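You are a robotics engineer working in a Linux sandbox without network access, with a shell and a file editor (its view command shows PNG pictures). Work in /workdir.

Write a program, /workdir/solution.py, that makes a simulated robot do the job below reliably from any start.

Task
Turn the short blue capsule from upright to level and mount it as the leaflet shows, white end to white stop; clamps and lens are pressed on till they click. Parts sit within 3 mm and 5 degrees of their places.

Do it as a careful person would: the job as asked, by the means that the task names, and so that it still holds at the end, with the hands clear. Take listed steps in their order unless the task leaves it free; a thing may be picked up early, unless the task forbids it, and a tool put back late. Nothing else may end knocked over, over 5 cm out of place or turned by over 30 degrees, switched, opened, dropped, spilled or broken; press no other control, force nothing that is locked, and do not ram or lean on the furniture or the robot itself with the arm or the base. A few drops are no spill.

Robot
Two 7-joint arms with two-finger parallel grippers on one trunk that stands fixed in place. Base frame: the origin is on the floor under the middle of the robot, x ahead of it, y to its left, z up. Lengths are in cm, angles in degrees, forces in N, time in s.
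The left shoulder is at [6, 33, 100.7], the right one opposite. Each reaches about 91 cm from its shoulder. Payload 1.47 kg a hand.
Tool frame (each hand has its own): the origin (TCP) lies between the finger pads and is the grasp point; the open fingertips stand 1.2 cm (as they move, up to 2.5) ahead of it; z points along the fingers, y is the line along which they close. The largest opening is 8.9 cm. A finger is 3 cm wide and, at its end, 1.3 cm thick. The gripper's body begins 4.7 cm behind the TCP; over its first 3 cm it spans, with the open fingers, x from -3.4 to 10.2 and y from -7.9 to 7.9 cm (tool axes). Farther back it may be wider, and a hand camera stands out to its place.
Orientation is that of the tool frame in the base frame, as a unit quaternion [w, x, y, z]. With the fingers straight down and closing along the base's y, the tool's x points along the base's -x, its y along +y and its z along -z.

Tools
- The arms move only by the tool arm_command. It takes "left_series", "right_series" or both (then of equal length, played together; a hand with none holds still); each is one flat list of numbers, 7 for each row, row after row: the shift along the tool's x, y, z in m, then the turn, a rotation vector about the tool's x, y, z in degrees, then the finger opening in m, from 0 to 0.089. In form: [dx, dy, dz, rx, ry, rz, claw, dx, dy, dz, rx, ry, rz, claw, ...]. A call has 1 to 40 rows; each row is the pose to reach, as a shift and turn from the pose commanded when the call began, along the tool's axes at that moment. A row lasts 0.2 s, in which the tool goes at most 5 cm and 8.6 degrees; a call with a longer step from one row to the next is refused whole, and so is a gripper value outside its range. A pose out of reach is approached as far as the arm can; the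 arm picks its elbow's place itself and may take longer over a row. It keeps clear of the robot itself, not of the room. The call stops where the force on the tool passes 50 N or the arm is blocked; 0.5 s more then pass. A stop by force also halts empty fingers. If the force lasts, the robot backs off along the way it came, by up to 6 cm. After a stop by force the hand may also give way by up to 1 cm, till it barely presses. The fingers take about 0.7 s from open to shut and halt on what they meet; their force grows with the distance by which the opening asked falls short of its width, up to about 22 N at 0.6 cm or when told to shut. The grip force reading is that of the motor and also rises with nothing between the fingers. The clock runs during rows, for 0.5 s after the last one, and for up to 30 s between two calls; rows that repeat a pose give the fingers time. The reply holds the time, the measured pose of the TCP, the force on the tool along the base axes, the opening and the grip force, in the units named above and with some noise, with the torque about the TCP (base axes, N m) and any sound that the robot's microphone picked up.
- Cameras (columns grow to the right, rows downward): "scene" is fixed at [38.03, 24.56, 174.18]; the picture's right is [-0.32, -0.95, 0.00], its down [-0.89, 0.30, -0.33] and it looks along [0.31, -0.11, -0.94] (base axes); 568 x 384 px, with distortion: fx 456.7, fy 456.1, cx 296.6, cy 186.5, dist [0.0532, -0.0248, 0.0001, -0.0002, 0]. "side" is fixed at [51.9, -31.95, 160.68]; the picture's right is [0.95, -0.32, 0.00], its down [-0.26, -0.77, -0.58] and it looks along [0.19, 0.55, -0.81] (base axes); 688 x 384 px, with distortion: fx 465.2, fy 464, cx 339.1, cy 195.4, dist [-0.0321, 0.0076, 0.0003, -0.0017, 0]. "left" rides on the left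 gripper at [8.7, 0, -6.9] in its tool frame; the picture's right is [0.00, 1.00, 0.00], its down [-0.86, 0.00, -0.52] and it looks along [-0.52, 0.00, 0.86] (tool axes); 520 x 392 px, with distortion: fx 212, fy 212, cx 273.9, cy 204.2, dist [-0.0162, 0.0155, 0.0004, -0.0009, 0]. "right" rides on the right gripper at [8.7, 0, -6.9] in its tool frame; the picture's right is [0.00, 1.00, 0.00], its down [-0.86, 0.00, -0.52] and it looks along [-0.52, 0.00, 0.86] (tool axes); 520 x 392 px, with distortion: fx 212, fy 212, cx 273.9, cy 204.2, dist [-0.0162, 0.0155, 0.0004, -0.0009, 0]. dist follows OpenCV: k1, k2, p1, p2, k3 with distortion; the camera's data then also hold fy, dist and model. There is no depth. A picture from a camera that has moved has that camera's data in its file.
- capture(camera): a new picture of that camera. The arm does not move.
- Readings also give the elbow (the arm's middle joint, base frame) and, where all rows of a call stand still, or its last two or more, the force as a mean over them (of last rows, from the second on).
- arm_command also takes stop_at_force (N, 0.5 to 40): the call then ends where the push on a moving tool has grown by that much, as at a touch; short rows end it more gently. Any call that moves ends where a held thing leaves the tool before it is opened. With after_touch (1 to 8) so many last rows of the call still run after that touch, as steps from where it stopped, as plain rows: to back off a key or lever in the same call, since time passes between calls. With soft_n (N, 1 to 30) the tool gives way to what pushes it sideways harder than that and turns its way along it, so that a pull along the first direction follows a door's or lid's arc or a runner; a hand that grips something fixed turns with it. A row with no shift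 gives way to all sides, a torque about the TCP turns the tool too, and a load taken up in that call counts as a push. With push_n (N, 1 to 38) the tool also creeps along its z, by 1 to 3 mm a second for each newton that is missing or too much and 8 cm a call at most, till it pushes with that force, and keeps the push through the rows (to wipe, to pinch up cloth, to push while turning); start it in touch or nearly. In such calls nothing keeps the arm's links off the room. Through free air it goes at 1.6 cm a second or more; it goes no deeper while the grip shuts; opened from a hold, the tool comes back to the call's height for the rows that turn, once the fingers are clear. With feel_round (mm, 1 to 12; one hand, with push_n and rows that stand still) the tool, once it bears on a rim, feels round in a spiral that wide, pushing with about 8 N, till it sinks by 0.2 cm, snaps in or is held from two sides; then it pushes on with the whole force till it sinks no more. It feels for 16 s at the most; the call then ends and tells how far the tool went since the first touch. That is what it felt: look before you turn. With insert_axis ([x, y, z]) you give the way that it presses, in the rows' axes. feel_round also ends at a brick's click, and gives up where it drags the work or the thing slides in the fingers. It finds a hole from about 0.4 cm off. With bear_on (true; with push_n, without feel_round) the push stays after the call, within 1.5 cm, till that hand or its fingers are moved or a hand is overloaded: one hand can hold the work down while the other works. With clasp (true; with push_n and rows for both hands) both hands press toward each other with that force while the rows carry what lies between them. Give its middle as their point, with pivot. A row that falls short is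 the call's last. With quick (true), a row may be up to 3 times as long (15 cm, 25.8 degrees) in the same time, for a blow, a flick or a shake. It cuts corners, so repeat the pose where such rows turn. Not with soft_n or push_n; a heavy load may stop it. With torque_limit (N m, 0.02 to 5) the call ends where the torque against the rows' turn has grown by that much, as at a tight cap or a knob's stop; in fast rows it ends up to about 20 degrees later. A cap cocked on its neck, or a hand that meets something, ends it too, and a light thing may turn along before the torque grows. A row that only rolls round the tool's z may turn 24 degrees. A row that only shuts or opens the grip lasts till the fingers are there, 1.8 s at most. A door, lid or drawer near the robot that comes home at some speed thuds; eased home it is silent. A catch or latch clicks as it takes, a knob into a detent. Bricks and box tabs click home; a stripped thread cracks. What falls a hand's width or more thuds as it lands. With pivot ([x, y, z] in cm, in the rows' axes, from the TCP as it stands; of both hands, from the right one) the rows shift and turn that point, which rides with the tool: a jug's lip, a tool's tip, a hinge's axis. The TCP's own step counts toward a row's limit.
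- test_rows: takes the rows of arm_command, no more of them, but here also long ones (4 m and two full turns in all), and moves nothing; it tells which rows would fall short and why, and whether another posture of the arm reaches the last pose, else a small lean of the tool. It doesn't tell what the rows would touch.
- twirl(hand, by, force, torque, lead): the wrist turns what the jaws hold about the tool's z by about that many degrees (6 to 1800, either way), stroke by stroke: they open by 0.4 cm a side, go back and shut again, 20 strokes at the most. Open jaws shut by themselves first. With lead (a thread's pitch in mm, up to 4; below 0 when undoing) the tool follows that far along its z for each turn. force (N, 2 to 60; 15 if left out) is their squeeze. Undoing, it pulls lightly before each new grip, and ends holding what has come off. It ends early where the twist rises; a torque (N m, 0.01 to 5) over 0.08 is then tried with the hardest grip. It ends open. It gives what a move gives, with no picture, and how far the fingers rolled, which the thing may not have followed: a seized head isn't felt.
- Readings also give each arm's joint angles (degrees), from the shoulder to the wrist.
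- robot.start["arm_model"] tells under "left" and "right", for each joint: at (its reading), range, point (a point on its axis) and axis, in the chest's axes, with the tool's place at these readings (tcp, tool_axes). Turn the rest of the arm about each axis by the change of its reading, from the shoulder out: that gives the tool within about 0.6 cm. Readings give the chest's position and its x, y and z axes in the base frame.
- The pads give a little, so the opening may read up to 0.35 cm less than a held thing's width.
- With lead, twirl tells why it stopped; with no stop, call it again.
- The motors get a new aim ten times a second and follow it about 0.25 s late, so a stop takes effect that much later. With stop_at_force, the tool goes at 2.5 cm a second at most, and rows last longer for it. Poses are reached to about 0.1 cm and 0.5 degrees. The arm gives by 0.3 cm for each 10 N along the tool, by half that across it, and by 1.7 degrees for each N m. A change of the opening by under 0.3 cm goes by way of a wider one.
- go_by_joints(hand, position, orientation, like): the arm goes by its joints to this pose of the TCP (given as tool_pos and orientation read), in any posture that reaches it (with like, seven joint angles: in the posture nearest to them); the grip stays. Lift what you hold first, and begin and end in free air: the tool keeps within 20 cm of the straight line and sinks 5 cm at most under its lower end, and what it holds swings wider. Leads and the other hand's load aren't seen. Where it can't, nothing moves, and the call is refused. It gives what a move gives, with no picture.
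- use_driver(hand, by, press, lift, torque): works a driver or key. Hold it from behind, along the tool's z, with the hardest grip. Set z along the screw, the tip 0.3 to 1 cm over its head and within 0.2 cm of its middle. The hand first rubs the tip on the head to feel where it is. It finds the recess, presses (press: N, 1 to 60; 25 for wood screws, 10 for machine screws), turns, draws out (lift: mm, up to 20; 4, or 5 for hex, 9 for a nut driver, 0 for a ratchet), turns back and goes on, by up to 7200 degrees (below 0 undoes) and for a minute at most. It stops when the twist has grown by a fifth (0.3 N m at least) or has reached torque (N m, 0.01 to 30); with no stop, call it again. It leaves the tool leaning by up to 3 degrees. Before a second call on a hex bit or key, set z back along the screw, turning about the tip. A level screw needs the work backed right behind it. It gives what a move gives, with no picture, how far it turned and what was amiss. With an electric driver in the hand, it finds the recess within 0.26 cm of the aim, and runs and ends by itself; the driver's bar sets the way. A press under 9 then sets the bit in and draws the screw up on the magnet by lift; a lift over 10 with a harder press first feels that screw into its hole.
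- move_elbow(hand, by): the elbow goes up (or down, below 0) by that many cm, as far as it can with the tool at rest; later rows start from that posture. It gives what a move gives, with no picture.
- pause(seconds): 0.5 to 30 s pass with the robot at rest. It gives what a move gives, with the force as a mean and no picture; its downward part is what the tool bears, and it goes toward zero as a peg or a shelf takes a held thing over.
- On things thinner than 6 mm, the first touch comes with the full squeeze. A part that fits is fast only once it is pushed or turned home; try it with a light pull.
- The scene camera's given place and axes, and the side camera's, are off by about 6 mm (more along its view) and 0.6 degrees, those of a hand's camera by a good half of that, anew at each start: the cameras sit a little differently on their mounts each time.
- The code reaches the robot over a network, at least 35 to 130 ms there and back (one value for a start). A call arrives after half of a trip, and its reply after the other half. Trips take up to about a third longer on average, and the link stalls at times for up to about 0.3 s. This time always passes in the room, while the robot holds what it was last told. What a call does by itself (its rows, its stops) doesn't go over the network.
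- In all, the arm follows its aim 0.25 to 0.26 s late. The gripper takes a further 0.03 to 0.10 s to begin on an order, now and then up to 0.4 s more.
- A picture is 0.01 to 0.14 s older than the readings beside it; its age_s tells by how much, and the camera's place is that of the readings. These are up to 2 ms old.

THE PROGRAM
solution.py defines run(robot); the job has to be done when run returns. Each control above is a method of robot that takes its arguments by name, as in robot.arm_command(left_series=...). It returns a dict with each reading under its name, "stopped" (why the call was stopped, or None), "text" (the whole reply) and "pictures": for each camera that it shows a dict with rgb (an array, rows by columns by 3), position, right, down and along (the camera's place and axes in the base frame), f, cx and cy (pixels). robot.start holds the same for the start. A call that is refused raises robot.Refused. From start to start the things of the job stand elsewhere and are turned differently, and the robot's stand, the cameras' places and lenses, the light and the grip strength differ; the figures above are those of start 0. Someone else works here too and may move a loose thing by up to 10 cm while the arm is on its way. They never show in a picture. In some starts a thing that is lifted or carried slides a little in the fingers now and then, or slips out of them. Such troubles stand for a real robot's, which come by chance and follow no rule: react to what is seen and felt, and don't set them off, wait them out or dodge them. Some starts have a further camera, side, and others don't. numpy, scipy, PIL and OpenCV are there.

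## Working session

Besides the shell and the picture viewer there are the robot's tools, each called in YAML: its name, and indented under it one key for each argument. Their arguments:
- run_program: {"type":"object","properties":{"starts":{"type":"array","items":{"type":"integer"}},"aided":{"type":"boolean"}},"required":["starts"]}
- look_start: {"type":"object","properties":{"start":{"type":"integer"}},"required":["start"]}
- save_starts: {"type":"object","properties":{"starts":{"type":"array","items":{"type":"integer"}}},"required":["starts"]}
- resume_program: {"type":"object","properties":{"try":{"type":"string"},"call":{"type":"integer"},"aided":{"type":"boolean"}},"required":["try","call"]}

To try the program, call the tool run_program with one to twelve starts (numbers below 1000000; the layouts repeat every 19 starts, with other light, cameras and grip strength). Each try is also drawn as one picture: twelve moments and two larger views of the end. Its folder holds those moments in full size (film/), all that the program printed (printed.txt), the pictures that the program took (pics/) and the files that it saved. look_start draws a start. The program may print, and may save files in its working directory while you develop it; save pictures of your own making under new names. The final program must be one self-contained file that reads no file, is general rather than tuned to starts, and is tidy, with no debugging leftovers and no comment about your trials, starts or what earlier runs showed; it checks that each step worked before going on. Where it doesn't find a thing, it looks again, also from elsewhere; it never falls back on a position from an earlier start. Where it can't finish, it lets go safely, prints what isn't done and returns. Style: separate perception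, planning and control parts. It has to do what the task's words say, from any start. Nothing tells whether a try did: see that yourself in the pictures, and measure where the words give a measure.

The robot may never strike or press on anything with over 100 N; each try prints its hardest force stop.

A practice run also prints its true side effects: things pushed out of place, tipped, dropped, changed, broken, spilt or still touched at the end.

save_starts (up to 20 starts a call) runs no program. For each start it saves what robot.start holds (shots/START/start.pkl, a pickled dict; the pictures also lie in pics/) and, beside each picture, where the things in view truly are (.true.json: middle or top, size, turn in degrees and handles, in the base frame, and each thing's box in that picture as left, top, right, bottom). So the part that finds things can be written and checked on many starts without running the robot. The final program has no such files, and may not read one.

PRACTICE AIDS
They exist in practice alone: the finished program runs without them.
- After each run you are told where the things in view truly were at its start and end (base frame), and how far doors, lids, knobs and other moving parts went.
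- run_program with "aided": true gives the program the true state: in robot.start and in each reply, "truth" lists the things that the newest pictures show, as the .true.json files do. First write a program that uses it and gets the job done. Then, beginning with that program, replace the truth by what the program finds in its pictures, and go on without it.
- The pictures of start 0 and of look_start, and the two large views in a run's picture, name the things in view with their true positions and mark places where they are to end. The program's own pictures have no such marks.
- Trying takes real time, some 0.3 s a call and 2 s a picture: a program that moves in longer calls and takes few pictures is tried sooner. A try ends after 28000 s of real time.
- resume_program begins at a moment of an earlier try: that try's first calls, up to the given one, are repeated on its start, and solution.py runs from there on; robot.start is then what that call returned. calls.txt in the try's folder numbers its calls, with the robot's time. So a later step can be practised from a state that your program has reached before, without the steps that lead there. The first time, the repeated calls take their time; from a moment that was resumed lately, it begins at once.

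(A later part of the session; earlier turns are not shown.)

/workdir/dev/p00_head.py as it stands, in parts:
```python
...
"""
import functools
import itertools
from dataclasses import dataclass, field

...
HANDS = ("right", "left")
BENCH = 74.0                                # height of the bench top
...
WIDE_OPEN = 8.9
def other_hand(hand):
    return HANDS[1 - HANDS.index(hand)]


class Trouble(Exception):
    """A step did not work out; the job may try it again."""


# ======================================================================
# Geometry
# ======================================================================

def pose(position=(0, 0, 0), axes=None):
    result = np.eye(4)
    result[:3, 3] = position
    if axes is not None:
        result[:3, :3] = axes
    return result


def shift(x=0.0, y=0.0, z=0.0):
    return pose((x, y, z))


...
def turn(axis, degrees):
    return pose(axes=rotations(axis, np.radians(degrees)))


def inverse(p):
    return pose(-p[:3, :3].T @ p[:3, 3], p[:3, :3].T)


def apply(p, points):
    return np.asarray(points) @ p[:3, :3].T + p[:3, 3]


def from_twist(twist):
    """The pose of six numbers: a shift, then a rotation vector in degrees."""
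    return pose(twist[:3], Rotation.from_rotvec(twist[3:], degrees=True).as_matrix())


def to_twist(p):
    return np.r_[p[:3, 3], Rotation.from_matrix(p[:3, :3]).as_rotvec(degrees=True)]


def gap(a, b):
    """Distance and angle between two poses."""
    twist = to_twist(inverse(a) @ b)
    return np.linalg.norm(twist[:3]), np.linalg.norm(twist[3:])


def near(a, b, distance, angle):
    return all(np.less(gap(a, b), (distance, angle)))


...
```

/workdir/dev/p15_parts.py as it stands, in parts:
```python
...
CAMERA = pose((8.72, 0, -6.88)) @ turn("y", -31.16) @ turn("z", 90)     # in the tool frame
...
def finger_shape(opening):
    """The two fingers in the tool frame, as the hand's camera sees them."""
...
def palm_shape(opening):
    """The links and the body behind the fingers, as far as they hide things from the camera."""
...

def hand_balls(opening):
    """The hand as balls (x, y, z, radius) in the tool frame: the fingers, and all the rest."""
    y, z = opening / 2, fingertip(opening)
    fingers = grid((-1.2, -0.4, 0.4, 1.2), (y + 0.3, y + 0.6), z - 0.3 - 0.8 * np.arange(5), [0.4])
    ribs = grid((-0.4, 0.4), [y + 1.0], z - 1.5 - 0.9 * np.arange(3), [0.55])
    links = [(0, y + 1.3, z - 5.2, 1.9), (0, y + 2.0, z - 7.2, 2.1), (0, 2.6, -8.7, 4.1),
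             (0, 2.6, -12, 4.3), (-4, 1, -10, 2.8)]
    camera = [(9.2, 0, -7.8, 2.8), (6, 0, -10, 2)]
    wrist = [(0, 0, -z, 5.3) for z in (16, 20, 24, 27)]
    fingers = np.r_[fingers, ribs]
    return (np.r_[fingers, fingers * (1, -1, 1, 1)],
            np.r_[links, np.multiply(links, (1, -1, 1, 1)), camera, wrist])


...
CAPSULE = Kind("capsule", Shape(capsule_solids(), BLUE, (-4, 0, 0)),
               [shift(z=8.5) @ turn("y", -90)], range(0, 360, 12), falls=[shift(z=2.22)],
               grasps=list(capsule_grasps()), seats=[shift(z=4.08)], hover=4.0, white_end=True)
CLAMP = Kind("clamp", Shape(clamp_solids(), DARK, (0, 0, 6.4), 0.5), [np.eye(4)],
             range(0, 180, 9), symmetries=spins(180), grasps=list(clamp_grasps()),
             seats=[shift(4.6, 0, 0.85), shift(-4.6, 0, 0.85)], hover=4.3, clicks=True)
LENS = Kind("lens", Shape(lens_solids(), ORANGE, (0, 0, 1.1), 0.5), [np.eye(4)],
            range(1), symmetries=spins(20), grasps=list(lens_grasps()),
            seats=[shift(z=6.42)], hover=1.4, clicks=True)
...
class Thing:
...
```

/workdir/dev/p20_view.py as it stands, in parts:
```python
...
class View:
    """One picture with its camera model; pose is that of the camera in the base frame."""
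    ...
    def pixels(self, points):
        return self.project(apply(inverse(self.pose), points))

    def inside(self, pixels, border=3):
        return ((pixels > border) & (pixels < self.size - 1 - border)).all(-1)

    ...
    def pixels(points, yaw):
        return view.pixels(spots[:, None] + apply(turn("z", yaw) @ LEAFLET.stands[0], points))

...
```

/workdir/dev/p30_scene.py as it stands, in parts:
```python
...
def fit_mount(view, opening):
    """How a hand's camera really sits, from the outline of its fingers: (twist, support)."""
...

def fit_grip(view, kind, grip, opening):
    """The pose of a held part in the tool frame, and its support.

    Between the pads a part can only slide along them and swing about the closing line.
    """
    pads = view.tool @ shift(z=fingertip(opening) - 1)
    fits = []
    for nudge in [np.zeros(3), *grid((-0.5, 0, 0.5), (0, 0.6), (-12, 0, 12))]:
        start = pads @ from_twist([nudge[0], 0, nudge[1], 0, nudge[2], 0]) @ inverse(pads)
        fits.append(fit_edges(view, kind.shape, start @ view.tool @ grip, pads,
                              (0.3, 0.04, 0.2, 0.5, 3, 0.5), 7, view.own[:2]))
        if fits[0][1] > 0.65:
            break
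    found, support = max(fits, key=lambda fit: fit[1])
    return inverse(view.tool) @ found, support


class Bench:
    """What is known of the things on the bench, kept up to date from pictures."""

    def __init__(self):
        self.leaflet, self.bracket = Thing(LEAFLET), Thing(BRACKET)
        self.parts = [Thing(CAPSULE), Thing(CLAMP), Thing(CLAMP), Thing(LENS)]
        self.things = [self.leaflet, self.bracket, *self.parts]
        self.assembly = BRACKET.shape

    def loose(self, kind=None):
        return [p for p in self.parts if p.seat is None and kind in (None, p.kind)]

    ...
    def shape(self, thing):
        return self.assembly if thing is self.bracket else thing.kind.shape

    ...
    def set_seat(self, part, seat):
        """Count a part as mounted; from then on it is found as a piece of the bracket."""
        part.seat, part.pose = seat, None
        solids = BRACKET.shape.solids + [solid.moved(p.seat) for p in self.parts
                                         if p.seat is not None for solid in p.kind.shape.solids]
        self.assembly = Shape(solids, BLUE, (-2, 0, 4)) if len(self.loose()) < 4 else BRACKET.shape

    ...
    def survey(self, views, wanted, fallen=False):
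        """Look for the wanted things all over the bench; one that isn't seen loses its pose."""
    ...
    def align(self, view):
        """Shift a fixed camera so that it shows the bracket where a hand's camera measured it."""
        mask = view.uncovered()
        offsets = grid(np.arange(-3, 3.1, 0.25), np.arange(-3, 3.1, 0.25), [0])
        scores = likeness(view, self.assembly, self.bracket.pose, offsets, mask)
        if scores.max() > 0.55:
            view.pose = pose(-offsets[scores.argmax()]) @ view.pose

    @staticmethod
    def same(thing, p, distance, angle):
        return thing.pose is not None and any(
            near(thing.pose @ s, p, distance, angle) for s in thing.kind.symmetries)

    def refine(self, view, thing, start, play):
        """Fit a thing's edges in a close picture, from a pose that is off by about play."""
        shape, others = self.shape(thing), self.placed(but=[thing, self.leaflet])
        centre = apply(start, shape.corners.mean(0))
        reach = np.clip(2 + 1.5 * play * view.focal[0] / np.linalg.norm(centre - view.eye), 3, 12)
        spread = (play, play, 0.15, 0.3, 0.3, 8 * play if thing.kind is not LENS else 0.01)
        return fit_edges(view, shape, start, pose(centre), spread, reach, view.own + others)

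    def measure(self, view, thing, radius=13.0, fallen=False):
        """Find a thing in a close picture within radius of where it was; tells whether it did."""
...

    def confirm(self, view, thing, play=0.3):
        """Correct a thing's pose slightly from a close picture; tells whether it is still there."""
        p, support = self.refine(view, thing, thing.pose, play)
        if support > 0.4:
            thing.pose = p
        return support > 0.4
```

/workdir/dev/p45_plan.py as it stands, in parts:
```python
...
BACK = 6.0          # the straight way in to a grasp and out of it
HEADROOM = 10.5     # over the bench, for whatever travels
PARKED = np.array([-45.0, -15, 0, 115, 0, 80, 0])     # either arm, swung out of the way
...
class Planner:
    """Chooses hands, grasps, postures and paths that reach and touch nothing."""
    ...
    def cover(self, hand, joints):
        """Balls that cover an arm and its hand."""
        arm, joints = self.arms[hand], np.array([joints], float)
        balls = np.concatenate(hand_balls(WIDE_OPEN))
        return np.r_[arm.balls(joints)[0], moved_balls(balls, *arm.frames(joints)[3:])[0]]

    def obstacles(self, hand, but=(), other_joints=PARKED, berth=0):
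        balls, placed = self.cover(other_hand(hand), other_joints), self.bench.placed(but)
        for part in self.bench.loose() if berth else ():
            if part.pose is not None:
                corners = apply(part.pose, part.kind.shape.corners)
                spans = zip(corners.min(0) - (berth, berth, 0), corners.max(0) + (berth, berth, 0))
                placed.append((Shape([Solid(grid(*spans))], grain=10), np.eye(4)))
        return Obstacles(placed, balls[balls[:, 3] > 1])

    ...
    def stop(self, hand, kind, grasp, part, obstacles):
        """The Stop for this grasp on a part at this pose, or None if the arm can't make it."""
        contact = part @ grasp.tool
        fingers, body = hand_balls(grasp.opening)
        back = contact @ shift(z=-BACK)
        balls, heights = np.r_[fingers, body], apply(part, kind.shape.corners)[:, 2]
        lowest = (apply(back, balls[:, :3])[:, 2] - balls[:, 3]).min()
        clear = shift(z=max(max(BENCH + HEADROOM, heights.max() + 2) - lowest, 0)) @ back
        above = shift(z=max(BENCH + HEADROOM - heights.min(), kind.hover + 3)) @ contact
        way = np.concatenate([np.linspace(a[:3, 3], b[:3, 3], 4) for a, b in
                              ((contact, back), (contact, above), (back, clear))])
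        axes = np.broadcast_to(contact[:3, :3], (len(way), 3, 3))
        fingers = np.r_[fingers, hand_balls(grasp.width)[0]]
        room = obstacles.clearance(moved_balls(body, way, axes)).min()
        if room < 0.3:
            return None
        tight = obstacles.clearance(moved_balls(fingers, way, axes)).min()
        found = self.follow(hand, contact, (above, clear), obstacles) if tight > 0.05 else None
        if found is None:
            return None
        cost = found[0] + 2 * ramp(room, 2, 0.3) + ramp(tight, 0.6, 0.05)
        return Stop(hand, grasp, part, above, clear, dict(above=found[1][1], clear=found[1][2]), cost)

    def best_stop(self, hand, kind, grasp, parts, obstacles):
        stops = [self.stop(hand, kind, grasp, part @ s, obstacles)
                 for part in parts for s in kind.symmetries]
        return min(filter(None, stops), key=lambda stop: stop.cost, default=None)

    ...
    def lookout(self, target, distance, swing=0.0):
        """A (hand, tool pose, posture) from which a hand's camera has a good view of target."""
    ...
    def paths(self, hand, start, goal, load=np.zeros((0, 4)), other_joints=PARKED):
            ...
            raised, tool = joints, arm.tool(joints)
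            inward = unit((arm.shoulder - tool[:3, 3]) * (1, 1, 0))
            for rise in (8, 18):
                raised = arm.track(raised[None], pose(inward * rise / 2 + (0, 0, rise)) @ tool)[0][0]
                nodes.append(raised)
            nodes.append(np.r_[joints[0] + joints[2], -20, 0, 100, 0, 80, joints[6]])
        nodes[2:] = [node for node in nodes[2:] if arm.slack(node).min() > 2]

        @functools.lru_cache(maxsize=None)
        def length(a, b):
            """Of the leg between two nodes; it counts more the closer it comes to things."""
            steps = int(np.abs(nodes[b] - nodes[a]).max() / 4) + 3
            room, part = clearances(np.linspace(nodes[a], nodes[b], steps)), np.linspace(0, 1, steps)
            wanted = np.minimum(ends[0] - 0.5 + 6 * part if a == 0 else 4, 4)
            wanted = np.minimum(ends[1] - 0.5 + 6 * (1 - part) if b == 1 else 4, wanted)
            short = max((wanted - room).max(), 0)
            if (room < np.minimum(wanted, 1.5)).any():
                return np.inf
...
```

```bash
cd /workdir/dev; cat > p50_rig.py <<'E'
# ======================================================================
# Control: the robot's calls
# ======================================================================

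class Rig:
    """The robot's moves and readings, in terms of poses."""

    def __init__(self, robot):
        self.robot, self.readings = robot, dict(robot.start)
        self.aims = {hand: self.tool(hand) for hand in HANDS}      # the poses last commanded
        self.claws = dict.fromkeys(HANDS, WIDE_OPEN)
        self.clicked = False

    def tool(self, hand):
        w, x, y, z = self.readings[f"{hand}_orientation"]
        return pose(self.readings[f"{hand}_tool_pos"], Rotation.from_quat([x, y, z, w]).as_matrix())

    def joints(self, hand):
        return np.array(self.readings[f"{hand}_joint angles"], float)

    def width(self, hand):
        return self.readings[f"{hand}_gripper_width"]

    def call(self, hand, aim, control, **arguments):
        """Make a call that ends at aim if all goes well; gives why it was stopped, or None."""
        reply = control(**arguments)
        self.readings.update(reply)
        self.clicked |= any(word in str(reply.get("heard")) for word in ("snap", "click"))
        arrived = not reply["stopped"] and near(aim, self.tool(hand), 0.35, 1.5)
        self.aims[hand] = aim if arrived else self.tool(hand)
        return reply["stopped"]

    def play(self, hand, twists, **options):
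        """Rows of twists from the pose last commanded."""
        rows = [[*twist[:3] / 100, *twist[3:], self.claws[hand] / 100] for twist in twists]
        options[f"{hand}_series"] = np.ravel(rows).tolist()
        aim = self.aims[hand] @ from_twist(twists[-1])
        return self.call(hand, aim, self.robot.arm_command, **options)

    def move(self, hand, target, step=2.0, **options):
        """Go straight to a pose, by about step in each row, and come to rest there."""
        twist = to_twist(inverse(self.aims[hand]) @ target)
        rows = max(np.linalg.norm(twist[:3]) / step, np.linalg.norm(twist[3:]) / 4)
        parts = np.linspace(0, np.pi, min(int(rows), 36) + 3)[1:]
        return self.play(hand, np.outer([*(1 - np.cos(parts)) / 2, 1], twist), **options)

    def rise(self, hand, height):
        """Shift the tool up a little, whatever it bears on."""
        self.move(hand, shift(z=height) @ self.aims[hand], 0.3)

    def grip(self, hand, opening):
        self.claws[hand] = opening
        self.play(hand, np.zeros((1, 6)))

    def push(self, hand, force, rows=10, **options):
        """Push straight down with a force; the push stays on."""
        down = (-self.aims[hand][2, :3]).tolist()
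        stopped = self.play(hand, np.zeros((rows, 6)), push_n=force, insert_axis=down, **options)
        self.aims[hand] = self.tool(hand)
        return stopped

    def upward_force(self, hand):
        """The mean force on the tool at rest, along the base's z."""
        self.play(hand, np.zeros((4, 6)))
        return self.readings.get(f"{hand}_mean force", self.readings[f"{hand}_wrist_force"])[2]

    def swing(self, hand, arm, goal):
        """Go to a posture along a straight line in the joints, in short legs."""
        start = self.joints(hand)
        legs = int((np.abs(goal - start) / ([45] * 6 + [110])).max()) + 1
        for joints in np.linspace(start, goal, legs + 1)[1:]:
            tool = arm.tool(joints)
            x, y, z, w = Rotation.from_matrix(tool[:3, :3]).as_quat().tolist()
            stopped = self.call(hand, tool, self.robot.go_by_joints, hand=hand,
                                position=tool[:3, 3].tolist(), orientation=[w, x, y, z],
                                like=joints.tolist())
            if stopped:
                return stopped
        return None

    def picture(self, camera):
        return self.robot.capture(camera=camera)["pictures"][camera]


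E
sed -i 's/    def call(self, hand, aim, control, \*\*arguments):/    def call(self, hand, aim, control, \/, **arguments):/' p50_rig.py
cat > p55_skills.py <<'E'
# ======================================================================
# Control: looking, taking and placing
# ======================================================================

@dataclass
class Load:
    """A part in a hand."""
    thing: Thing
    grasp: Grasp    # as it really lies in the fingers

    @property
    def grip(self):
        return inverse(self.grasp.tool)

    @grip.setter
    def grip(self, p):
        self.grasp = replace(self.grasp, tool=inverse(p))

    def balls(self):
        points = apply(self.grip, self.thing.kind.shape.skin[::8])
        return np.c_[points, np.full(len(points), 0.3)]


class Worker:
    """The skills of the robot; each checks its outcome and raises Trouble if that is bad."""

    def __init__(self, robot):
        self.rig, self.bench = Rig(robot), Bench()
        self.planner = Planner(robot.start, self.bench)
        self.fixed_cameras = [c for c in ("scene", "side") if c in robot.start["pictures"]]
        self.mounts = {hand: [] for hand in HANDS}      # measurements of how its camera sits
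        self.loads = dict.fromkeys(HANDS)

    # ---------- looking ----------

    def look(self, camera):
        """A View from a camera, knowing what of the robot is in its way."""
        view = View(self.rig.picture(camera))
        view.arms = np.concatenate([self.planner.cover(hand, self.rig.joints(hand))
                                    for hand in HANDS if hand != camera])
        if camera in HANDS:
            opening, load = round(self.rig.width(camera), 1), self.loads[camera]
            view.tool = view.pose @ inverse(CAMERA)
            view.own = [(finger_shape(opening), view.tool), (palm_shape(opening), view.tool)]
            mounts = self.mounts[camera]
            if load:
                view.own.append((load.thing.kind.shape, view.tool @ load.grip))
            elif len(mounts) < 7:
                twist, support = fit_mount(view, opening)
                mounts += [twist] * int(support > 0.7)
            if mounts:
                view.pose = view.pose @ from_twist(np.median(mounts, axis=0))
        return view

    def overview(self, wanted, fallen=False):
        """Look for things with the fixed cameras, with both arms out of the way."""
        for hand in HANDS:
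            self.park(hand)
        views = [self.look(camera) for camera in self.fixed_cameras]
        if self.bench.bracket.seen_close and self.bench.bracket not in wanted:
            for view in views:
                self.bench.align(view)
        self.bench.survey(views, wanted, fallen)

    def look_at(self, target, distance=26.0, swing=0.0):
        hand, _, joints = self.planner.lookout(target, distance, swing)
        self.travel(hand, joints)
        self.rig.move(hand, self.rig.aims[hand])
        return self.look(hand)

    def sweep(self, wanted, fallen):
        """Look for things that the fixed cameras miss, with the hands' cameras."""
        for x, y in ((64, 0), (64, 32), (64, -32), (80, 25), (80, -25)):
            missing = [thing for thing in wanted if thing.pose is None]
            if missing:
                self.bench.survey([self.look_at(np.array([x, y, BENCH]), 42)], missing, fallen)

    def inspect(self, thing, fallen=False):
        """Measure a thing from close by, from other sides too if need be."""
        for swing in (0, 40, -40):
            middle = apply(thing.pose, thing.kind.shape.corners.mean(0))
            if self.bench.measure(self.look_at(middle, swing=swing), thing, fallen=fallen):
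                return
        thing.pose, thing.seen_close = None, False
        raise Trouble(f"the {thing.kind.name} does not show from close by")

    def watch(self, hand, thing):
        """Take a new picture and measure in it the hand's load, if any, and a thing on the bench."""
        view, load = self.look(hand), self.loads[hand]
        if load:
            kind = load.thing.kind
            grip, support = fit_grip(view, kind, load.grip, self.rig.width(hand))
            if support > 0.4:
                load.grip = grip
                view.own[2] = (kind.shape, view.tool @ grip)
        if thing and not (thing.seen_close and self.bench.confirm(view, thing)):
            if not self.bench.measure(view, thing):
                thing.pose, thing.seen_close = None, False
                raise Trouble(f"the {thing.kind.name} is no longer where it was")
        return view

    # ---------- moving ----------

    def check(self, hand, stopped):
        """Raise Trouble if the hand has lost its load or a move was cut short."""
        load = self.loads[hand]
        if load and self.rig.width(hand) < load.grasp.width - 0.7:
            self.loads[hand] = None
            raise Trouble(f"the {load.thing.kind.name} slipped out of the fingers")
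        if stopped:
            raise Trouble(f"the {hand} arm was stopped: {stopped}")

    def go(self, hand, target, step=2.0, **options):
        """A straight move that has to arrive."""
        self.check(hand, self.rig.move(hand, target, step, **options))
        if not near(self.rig.tool(hand), target, 0.6, 2.5):
            raise Trouble(f"the {hand} arm does not reach its aim")

    def travel(self, hand, goal):
        """Go through free air to a posture, once the other arm is out of the way."""
        if goal is not PARKED:
            self.park(other_hand(hand))
        load = self.loads[hand].balls() if self.loads[hand] else np.zeros((0, 4))
        for attempt in range(4):
            paths = self.planner.paths(hand, self.rig.joints(hand), goal, load,
                                       self.rig.joints(other_hand(hand)))
            if len(paths) <= attempt:
                break
            try:
                for joints in paths[attempt]:
                    self.check(hand, self.rig.swing(hand, self.planner.arms[hand], joints))
                return
            except self.rig.robot.Refused:
                continue
        raise Trouble(f"the {hand} arm has no free path")

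    def park(self, hand):
        if np.abs(self.rig.joints(hand) - PARKED)[:6].max() > 12:
            self.travel(hand, PARKED)

    def draw_back(self, hand):
        """Take an open hand straight out from among the things, and up."""
        tool = self.rig.aims[hand]
        if self.planner.lowest(tool) < BENCH + HEADROOM:
            tool = tool @ shift(z=-BACK)
            self.rig.move(hand, tool, 1.0)
        tall = any(p.pose is None or p.pose[2, 3] > BENCH + 6 for p in self.bench.loose(CAPSULE))
        lack = BENCH + (19 if tall else HEADROOM) - self.planner.lowest(tool)
        if lack > 0.3:
            self.rig.move(hand, shift(z=lack) @ tool)

    # ---------- taking ----------

    def take(self, thing, stop):
        """Grasp a part, with a new look at each step on the way in, and lift it."""
        hand, grasp, kind = stop.hand, stop.grasp, thing.kind
        self.travel(hand, stop.joints["clear"])
        self.rig.grip(hand, grasp.opening)
        self.go(hand, stop.clear)
        self.bench.measure_neighbours(self.watch(hand, thing), thing)
        height = stop.clear[2, 3] - (stop.part @ grasp.tool @ shift(z=-BACK))[2, 3]
        steps = [(h, BACK) for h in np.linspace(height, 0, int(height / 5 + 0.7) + 1)[1:]]
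        for rise, back in steps + [(0, 3), (0, 0)]:
            part = thing.nearest(stop.part)
            if not near(part, stop.part, 2.5, 15) or not self.planner.stop(
                    hand, kind, grasp, part, self.planner.obstacles(hand, [thing])):
                raise Moved(f"the {kind.name} is not where the grasp was planned")
            target = shift(z=rise) @ part @ grasp.tool @ shift(z=-back)
            self.go(hand, target, **({} if back else dict(stop_at_force=6)))
            if back:
                self.watch(hand, thing)
        grip = inverse(self.rig.tool(hand)) @ thing.nearest(stop.part)
        self.rig.grip(hand, 0)
        if abs(self.rig.width(hand) - grasp.width) > 0.5:
            self.rig.grip(hand, grasp.opening)
            thing.seen_close = False
            raise Trouble(f"the fingers did not close on the {kind.name}")
        self.loads[hand] = Load(thing, replace(grasp, tool=inverse(between_pads(grip, grasp))))
        thing.pose, thing.seen_close = None, False
        lift = stop.above[2, 3] - (stop.part @ grasp.tool)[2, 3]
        self.go(hand, shift(z=lift) @ self.rig.aims[hand], 1.2)
        self.watch(hand, None)

    # ---------- placing ----------

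    def bring(self, hand, part):
        """Carry the load to high over a pose that it is to take; gives the Stop there."""
        load = self.loads[hand]
        kind = load.thing.kind
        stop = self.planner.stop(hand, kind, load.grasp, part, self.planner.obstacles(hand))
        stop = stop or self.planner.best_stop(hand, kind, load.grasp, [part],
                                              self.planner.obstacles(hand))
        if stop is None:
            raise Trouble(f"the {kind.name} can't be put there as it is held")
        if not near(self.rig.tool(hand), stop.above, 4, 15):
            self.travel(hand, stop.joints["above"])
        self.go(hand, stop.above)
        return stop

    def lower(self, hand, part, force):
        """Lower the load to a pose till it touches; gives how far over that pose it stopped."""
        load = self.loads[hand]
        target = part @ load.grasp.tool
        self.check(hand, self.rig.move(hand, shift(z=-0.5) @ target, 0.35, stop_at_force=force) and None)
        return self.rig.tool(hand)[2, 3] - target[2, 3]

    def ease(self, hand, tare):
        """Take the push off what the hand bears on."""
        for _ in range(4):
            force = self.rig.upward_force(hand) - tare
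            if force < 2:
                break
            self.rig.rise(hand, force / 22)

    def holds(self, hand, tare):
        """Whether the load stays where it is under a light pull."""
        self.ease(hand, tare)
        start = self.rig.tool(hand)[2, 3]
        for _ in range(8):
            if self.rig.upward_force(hand) - tare < -2.5:
                self.rig.rise(hand, -0.15)
                return True
            if self.rig.tool(hand)[2, 3] > start + 0.6:
                break
            self.rig.rise(hand, 0.15)
        return False

    def press(self, hand, tare):
        """Press the load down, harder and harder, till it clicks; tells whether it then holds."""
        for force in (7, 12, 18):
            if not self.rig.clicked:
                self.check(hand, self.rig.push(hand, force))
        return self.holds(hand, tare)

    def let_go(self, hand):
        self.rig.grip(hand, self.loads[hand].grasp.opening)
        self.loads[hand] = None
        self.draw_back(hand)

    def mount(self, hand, seat, planned):
        """Put the load into its seat on the bracket; planned is its pose there as it was routed."""
        load, bracket = self.loads[hand], self.bench.bracket
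        thing, kind = load.thing, load.thing.kind

        def aim():
            return Thing(kind, bracket.pose @ seat).nearest(planned)

        for attempt in range(5):
            if attempt == 0 or not near(aim(), planned, 2.5, 12):
                planned = self.bring(hand, aim()).part
                self.watch(hand, bracket)
            for height in (kind.hover + 2.5, kind.hover, kind.hover):
                if near(aim(), planned, 2.5, 12):
                    self.go(hand, shift(z=height) @ aim() @ load.grasp.tool)
                    self.watch(hand, bracket)
            if not near(aim(), planned, 2.5, 12):
                self.go(hand, shift(z=6) @ self.rig.aims[hand])
                continue
            self.go(hand, shift(z=kind.hover) @ aim() @ load.grasp.tool)
            tare, self.rig.clicked = self.rig.upward_force(hand), False
            short = self.lower(hand, aim(), 4)
            if self.press(hand, tare) if kind.clicks and short < 1 else short < 0.4:
                self.ease(hand, tare + (0 if kind.clicks else 1.5))
                self.bench.set_seat(thing, seat)
                self.let_go(hand)
                return
            self.go(hand, shift(z=kind.hover) @ aim() @ load.grasp.tool, 0.6)
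        raise Trouble(f"the {kind.name} does not go into its seat")

    def set_down(self, hand, part):
        """Put the load down on the bench and leave it there."""
        load = self.loads[hand]
        part = self.bring(hand, part).part
        self.watch(hand, None)
        self.go(hand, shift(z=2) @ part @ load.grasp.tool)
        self.lower(hand, part, 3)
        load.thing.pose, load.thing.seen_close = part, False
        self.let_go(hand)


E
cat > p60_job.py <<'E'
# ======================================================================
# The job
# ======================================================================

class Job:
    """The leaflet's steps in their order, each tried again when it goes wrong."""

    def __init__(self, robot):
        self.worker = Worker(robot)
        self.bench, self.planner = self.worker.bench, self.worker.planner
        self.shunned = collections.Counter()    # failures of each (hand, grasp)
        self.handled = False                    # from then on, parts may have fallen over

    def find(self, kind):
        """Make sure of where the bracket and the loose parts are."""
        worker, bench = self.worker, self.bench
        needed = [bench.bracket, *bench.loose(kind)]
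        if any(thing.pose is None for thing in needed):
            wanted = [t for t in [bench.bracket, *bench.loose()] if t.pose is None or not t.seen_close]
            worker.overview(wanted, self.handled)
            worker.sweep(needed, self.handled)
        for thing in (bench.bracket, *bench.loose(kind)[:1]):
            if all(t.pose is None for t in needed if t.kind is thing.kind):
                raise Trouble(f"the {thing.kind.name} is nowhere to be seen")
        for thing in needed:
            if thing.kind.white_end and not thing.seen_close:
                worker.inspect(thing, self.handled)

    def advance(self, kind):
        """Bring one part of this kind to its seat, or a step nearer to it."""
        self.find(kind)
        route = self.planner.route(kind, self.shunned)
        hand = route.take.hand
        try:
            self.worker.take(route.thing, route.take)
            self.handled = True
            if route.seat is None:
                self.worker.set_down(hand, route.leave.part)
            else:
                self.worker.mount(hand, route.seat, route.leave.part)
        except Moved:
            raise
        except Trouble:
            self.shunned[hand, route.take.grasp] += 1
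            raise

    def recover(self):
        for hand in HANDS:
            if self.worker.loads[hand] is None:
                self.worker.draw_back(hand)

    def run(self):
        self.recover()
        for kind in (CAPSULE, CLAMP, LENS):
            for _ in range(6):
                if not self.bench.loose(kind):
                    break
                try:
                    self.advance(kind)
                except Trouble as trouble:
                    print(f"Trying again: {trouble}.")
                    self.recover()
                    if any(self.worker.loads.values()):
                        return
        for hand in HANDS:
            self.worker.park(hand)


def run(robot):
    Job(robot).run()
E
python - <<'E'
s=open('p00_head.py').read()
s=s.replace("import functools","import collections\nimport functools").replace("dataclass, field","dataclass, field, replace")
s=s.replace('''    """A step did not work out; the job may try it again."""
''','''    """A step did not work out; the job may try it again."""


class Moved(Trouble):
    """A thing stands elsewhere than a step was planned for."""
''')
open('p00_head.py','w').write(s)
s=open('p15_parts.py').read()
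s+='''
    def nearest(self, p):
        """Of the poses in which the thing looks the same, the one that is turned most like p."""
        if self.kind is LENS:
            x, y = self.pose[:3, :2].T @ p[:3, 0]
            return self.pose @ turn("z", np.degrees(np.arctan2(y, x)))
        return min((self.pose @ s for s in self.kind.symmetries), key=lambda q: gap(q, p)[1])


'''
open('p15_parts.py','w').write(s)
s=open('p30_scene.py').read()
s=s.replace('''def fit_grip(''','''def between_pads(grip, grasp):
    """The pose in the tool frame that a part takes from grip as the pads close on it."""
    x, _, z, _, swing, _ = to_twist(grip @ grasp.tool)
    return from_twist([x, 0, z, 0, swing, 0]) @ inverse(grasp.tool)


def fit_grip(''')
s=s.replace('''    def confirm(''','''    def measure_neighbours(self, view, thing):
        """Measure the other loose parts that a close picture shows near a thing."""
        for other in self.loose():
            if other is not thing and other.pose is not None and gap(other.pose, thing.pose)[0] < 18:
                if view.inside(view.pixels(apply(other.pose, other.kind.shape.corners)), 15).all():
                    self.measure(view, other, 4.0)

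    def confirm(''')
open('p30_scene.py','w').write(s)
s=open('p45_plan.py').read()
s=s.replace('''        balls, heights = np.r_[fingers, body], apply(part, kind.shape.corners)[:, 2]
        lowest = (apply(back, balls[:, :3])[:, 2] - balls[:, 3]).min()
        clear = shift(z=max(max(BENCH + HEADROOM, heights.max() + 2) - lowest, 0)) @ back
''','''        heights = apply(part, kind.shape.corners)[:, 2]
        clear = shift(z=max(max(BENCH + HEADROOM, heights.max() + 2) - self.lowest(back), 0)) @ back
''')
s=s.replace('''    def obstacles(''','''    @staticmethod
    def lowest(tool):
        """The height of the lowest point of a hand."""
        balls = np.r_[hand_balls(WIDE_OPEN)[1], hand_balls(4.0)[0]]
        return (apply(tool, balls[:, :3])[:, 2] - balls[:, 3]).min()

    def obstacles(''')
open('p45_plan.py','w').write(s)
s=open('p15_parts.py').read()
s=s.replace("def hand_balls(","@functools.lru_cache(maxsize=None)\ndef hand_balls(")
open('p15_parts.py','w').write(s)
E
cat > appendix.py <<'E'


# ---------------- DEV APPENDIX ----------------
import pickle, time, traceback
np.set_printoptions(precision=2, suppress=True, linewidth=200)
LOG=[]; TRUTH={'t':None}
def true_pose(t):
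    c=t['centre']; n=t['name']
    if 'blue' in n:
        if t['tilt']>45: return shift(c[0],c[1],c[2]-8.5)@turn('z',t['yaw'])@shift(-0.4)@turn('z',180)@CAPSULE.stands[0]
        return shift(*c)@turn('z',t['yaw'])@shift(z=-0.4)
    h={'bracket':2.6,'clamp':3.55,'lens':1.1}[n.split()[-1]]
    return shift(c[0],c[1],c[2]-h)@turn('z',t['yaw'])
def terr(kind,p):
    if not TRUTH['t'] or p is None: return ''
    ts=[t for t in TRUTH['t'] if t['name'].split()[-1]==kind.name]
    if not ts: return 'notruth'
    t=min(ts,key=lambda t:np.linalg.norm(np.array(t['centre'])-p[:3,3]))
    q=Thing(kind,true_pose(t)).nearest(p)
    return f"ERR {to_twist(inverse(q)@p)} tilt{t['tilt']}"
def _wrap(cls,name,after,before=None):
    f=getattr(cls,name) if cls else globals()[name]
    def g(*a,**k):
        t0=time.process_time()
        if before: before(*a,**k)
        r=f(*a,**k); after(r,time.process_time()-t0,*a,**k); return r
    if cls: setattr(cls,name,g)
    else: globals()[name]=g
def _call(r,dt,self,hand,aim,control,/,**k):
    R=self.readings
    if R.get('truth'): TRUTH['t']=R['truth']
    NC[0]+=1
    ex={a:b for a,b in k.items() if 'series' not in a and a not in('hand','position','orientation','like','insert_axis')}
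    n=len(k.get(hand+'_series',[]))//7
    extra=[l[:150] for l in R['text'].split('\n') if not l.startswith(('left_','right_','chest','clock','right joints','left joints','stopped'))]
    print(f"   #{NC[0]} t={R['clock']} {hand[0]} {'goj' if not n else 'rows%d'%n} {ex or ''} at {np.array(R[hand+'_tool_pos'])} e{self.tool(hand)[:3,3]-aim[:3,3]} F{R[hand+'_wrist_force']} w{R[hand+'_gripper_width']}",(f"q{self.joints(hand).round().astype(int)}" if not n else ''),(r[:110] if r else ''),extra or '')
NC=[0]
_wrap(Rig,'call',_call)
def _picture(self,camera):
    r=self.robot.capture(camera=camera); NC[0]+=1
    if r.get('truth'): TRUTH['t']=r['truth']
    return r['pictures'][camera]
Rig.picture=_picture
def _look(v,dt,self,cam):
    LOG.append(dict(cam=cam,rgb=v.rgb.astype('uint8'),pose=v.pose,focal=v.focal,centre=v.centre,lens=v.lens,arms=v.arms,tool=v.tool,truth=TRUTH['t'],width=self.rig.width(cam) if cam in HANDS else None,
        load=(self.loads[cam].thing.kind.name,self.loads[cam].grip) if self.loads.get(cam) else None,things=[(t.kind.name,t.pose,t.seen_close,t.seat) for t in self.bench.things]))
    print(f"  look {len(LOG)-1} {cam} {dt:.1f}s", np.median(self.mounts[cam],axis=0) if cam in HANDS and 0<len(self.mounts[cam])<7 and not self.loads[cam] else '')
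_wrap(Worker,'look',_look)
_wrap(None,'fit_mount',lambda r,dt,v,o: print('    mount',r[0],'%.2f'%r[1]))
_wrap(None,'fit_grip',lambda r,dt,v,kind,grip,o: print('    grip',kind.name,'d',to_twist(r[0]@inverse(grip)),'%.2f'%r[1],terr(kind,v.tool@r[0]),'%.1fs'%dt))
_wrap(Bench,'refine',lambda r,dt,b,v,th,start,play: print('    refine',th.kind.name,r[0][:3,3],'d',to_twist(inverse(start)@r[0])[[0,1,2,5]],'%.2f'%r[1],terr(th.kind,r[0])))
_wrap(Bench,'detect',lambda r,dt,b,v,th,*a,**k: print('    detect',th.kind.name,'%.2f'%r[0],None if r[1] is None else r[1][:3,3],terr(th.kind,r[1]),'%.1fs'%dt))
def _d(st,kind): return f"{st.hand} g{kind.grasps.index(st.grasp)} c={st.cost:.1f} q={st.joints['above'].round().astype(int)} at {st.part[:3,3]}"
_wrap(Planner,'route',lambda r,dt,p,kind,sh: print('ROUTE',kind.name,_d(r.take,kind),'->',_d(r.leave,kind),'SEAT' if r.seat is not None else 'DOWN','%.1fs'%dt))
for _n in('lower','holds','press'): _wrap(Worker,_n,lambda r,dt,*a,_n=_n: print('  ',_n.upper(),'=',r))
_wrap(Rig,'upward_force',lambda r,dt,*a: print('    fz',r))
for _n in('take','mount','set_down','inspect','sweep','overview'): _wrap(Worker,_n,lambda *a,**k:None,lambda *a,_n=_n,**k: print('==',_n))
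_run=run
def run(robot):
    TRUTH['t']=robot.start.get('truth')
    try: _run(robot)
    except Exception: traceback.print_exc(); print(traceback.format_exc())
    pickle.dump(LOG,open('log.pkl','wb'))
E
cat > build.sh <<'E'
#!/bin/bash
cd /workdir/dev
python - "$1" <<'P'
import glob,sys
s="\n\n\n".join(open(f).read().strip("\n") for f in sorted(glob.glob('p[0-9][0-9]_*.py')))+"\n"
if sys.argv[1]!='final': s+=open('appendix.py').read()
open('../solution.py','w').write(s); compile(s,'s','exec'); print(len(s.split('\n')),'lines')
P
E
chmod +x build.sh; ./build.sh
```

```text
1698 lines
```

run_program:
  starts: [13]
  aided: true

```text
start 13: the program ran to its end; ended at 201 s after 88 calls; force stops 0; side effects: none; picture: runs/015_start13/film.png
truly, at the start (base frame, cm): capsule bracket middle [63.0, -9.2, 76.6], turned -107.0 degrees; short blue capsule middle [66.1, -32.4, 82.5], turned 158.0 degrees; black strap clamp middle [73.5, 20.0, 77.5], turned -129.0 degrees; black strap clamp middle [59.0, 13.3, 77.5], turned -72.0 degrees; orange lens middle [81.3, 18.8, 75.1], turned -56.0 degrees
truly, at the end (base frame, cm): capsule bracket middle [63.1, -9.0, 76.6], turned -107.0 degrees; short blue capsule middle [66.1, -32.4, 82.5], turned 158.0 degrees; black strap clamp middle [64.4, -4.6, 78.4], turned 73.0 degrees; black strap clamp middle [55.8, 4.8, 74.8], turned 47.0 degrees; orange lens middle [81.3, 18.8, 75.1], turned -56.0 degrees
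[0.1, -1.0, -0.7] w4.61   
   #73 t=150.6 l rows3  at [78.06 18.28 87.32] e[0.05 0.04 0.05] F[-0.7, -0.5, -0.2] w4.61   
    mount [ 0.3  -0.05  0.12  0.07  0.06  0.05] 0.98
  look 15 left 0.9s [ 0.3  -0.05  0.11  0.07  0.05  0.01]
    refine lens [81.09 18.9  73.87] d [-0.13 -0.15 -0.08  0.  ] 0.90 ERR [-0.22  0.08 -0.13 -0.02 -0.02 -0.  ] tilt0
Trying again: the lens is not where the grasp was planned.
   #75 t=153.8 l rows7  at [78.15 18.25 95.88] e[0.14 0.01 0.11] F[-0.3, 0.4, 0.0] w4.61   
ROUTE lens left g2 c=5.0 q=[10 66  2 33 -3 72  6] at [81.09 18.9  73.87] -> left g2 c=0.1 q=[ 35  49  -2  62  10  64 -57] at [63.01 -9.12 80.46] SEAT 5.3s
== take
   #76 t=161.7 l goj  at [79.12 18.57 91.57] e[ 0.1  -0.2   0.06] F[-0.3, -0.1, 0.3] w4.61 q[ 12  51   0  54  -6  61 -71]  
   #77 t=164.1 l goj  at [79.39 19.11 87.14] e[-0.01  0.03 -0.03] F[-0.2, -0.2, 0.6] w4.61 q[11 59  0 45 -1 66  6]  
   #78 t=165.0 l rows1  at [79.39 19.12 87.15] e[-0.01  0.04 -0.02] F[0.0, -0.8, -0.6] w4.61   
   #79 t=166.3 l rows3  at [79.39 19.12 87.14] e[-0.01  0.04 -0.03] F[0.2, 0.4, 0.0] w4.61   
    mount [ 0.3  -0.05  0.12  0.07  0.06  0.05] 0.98
  look 16 left 0.9s [ 0.3  -0.05  0.11  0.07  0.05  0.02]
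    refine lens [81.27 19.01 73.77] d [ 0.18  0.13 -0.09  0.  ] 0.77 ERR [-0.05  0.21 -0.23 -0.01  0.    0.  ] tilt0
   #81 t=169.1 l rows5  at [79.62 19.29 82.92] e[0.03 0.1  0.15] F[0.6, 0.4, 0.3] w4.61   
    mount [ 0.3  -0.05  0.12  0.07  0.06  0.05] 0.98
  look 17 left 0.9s 
    refine lens [81.19 18.91 73.74] d [-0.07 -0.11 -0.03  0.  ] 0.73 ERR [-0.12  0.1  -0.26 -0.02  0.01  0.  ] tilt0
   #83 t=171.7 l rows4  at [80.   19.06 79.87] e[-0.02  0.03  0.08] F[0.3, 0.3, -0.1] w4.61   
  look 18 left 0.0s 
    refine lens [81.16 19.02 73.67] d [-0.04  0.11 -0.07  0.  ] 0.87 ERR [-0.16  0.21 -0.33 -0.02  0.02  0.  ] tilt0
Trying again: the lens is not where the grasp was planned.
   #85 t=174.4 l rows9  at [78.93 19.09 85.6 ] e[-0.06 -0.05 -0.1 ] F[-0.5, 0.0, -0.6] w4.61   
   #86 t=176.6 l rows7  at [78.8  19.08 95.75] e[-0.19 -0.06  0.08] F[0.2, -0.4, 0.7] w4.61   
Trying again: no grasp reaches the lens.
Trying again: no grasp reaches the lens.
Trying again: no grasp reaches the lens.
Trying again: no grasp reaches the lens.
   #87 t=198.4 l goj  at [ 64.26  51.1  106.72] e[-0.05  0.07 -0.04] F[0.2, -0.5, 0.0] w4.61 q[-15  24  -2  70   1  81   2]  
   #88 t=200.9 l goj  at [ 34.58  61.49 107.41] e[0.13 0.03 0.07] F[0.5, -0.2, 0.3] w4.61 q[-42 -15  -3 115  -1  80   0]
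```

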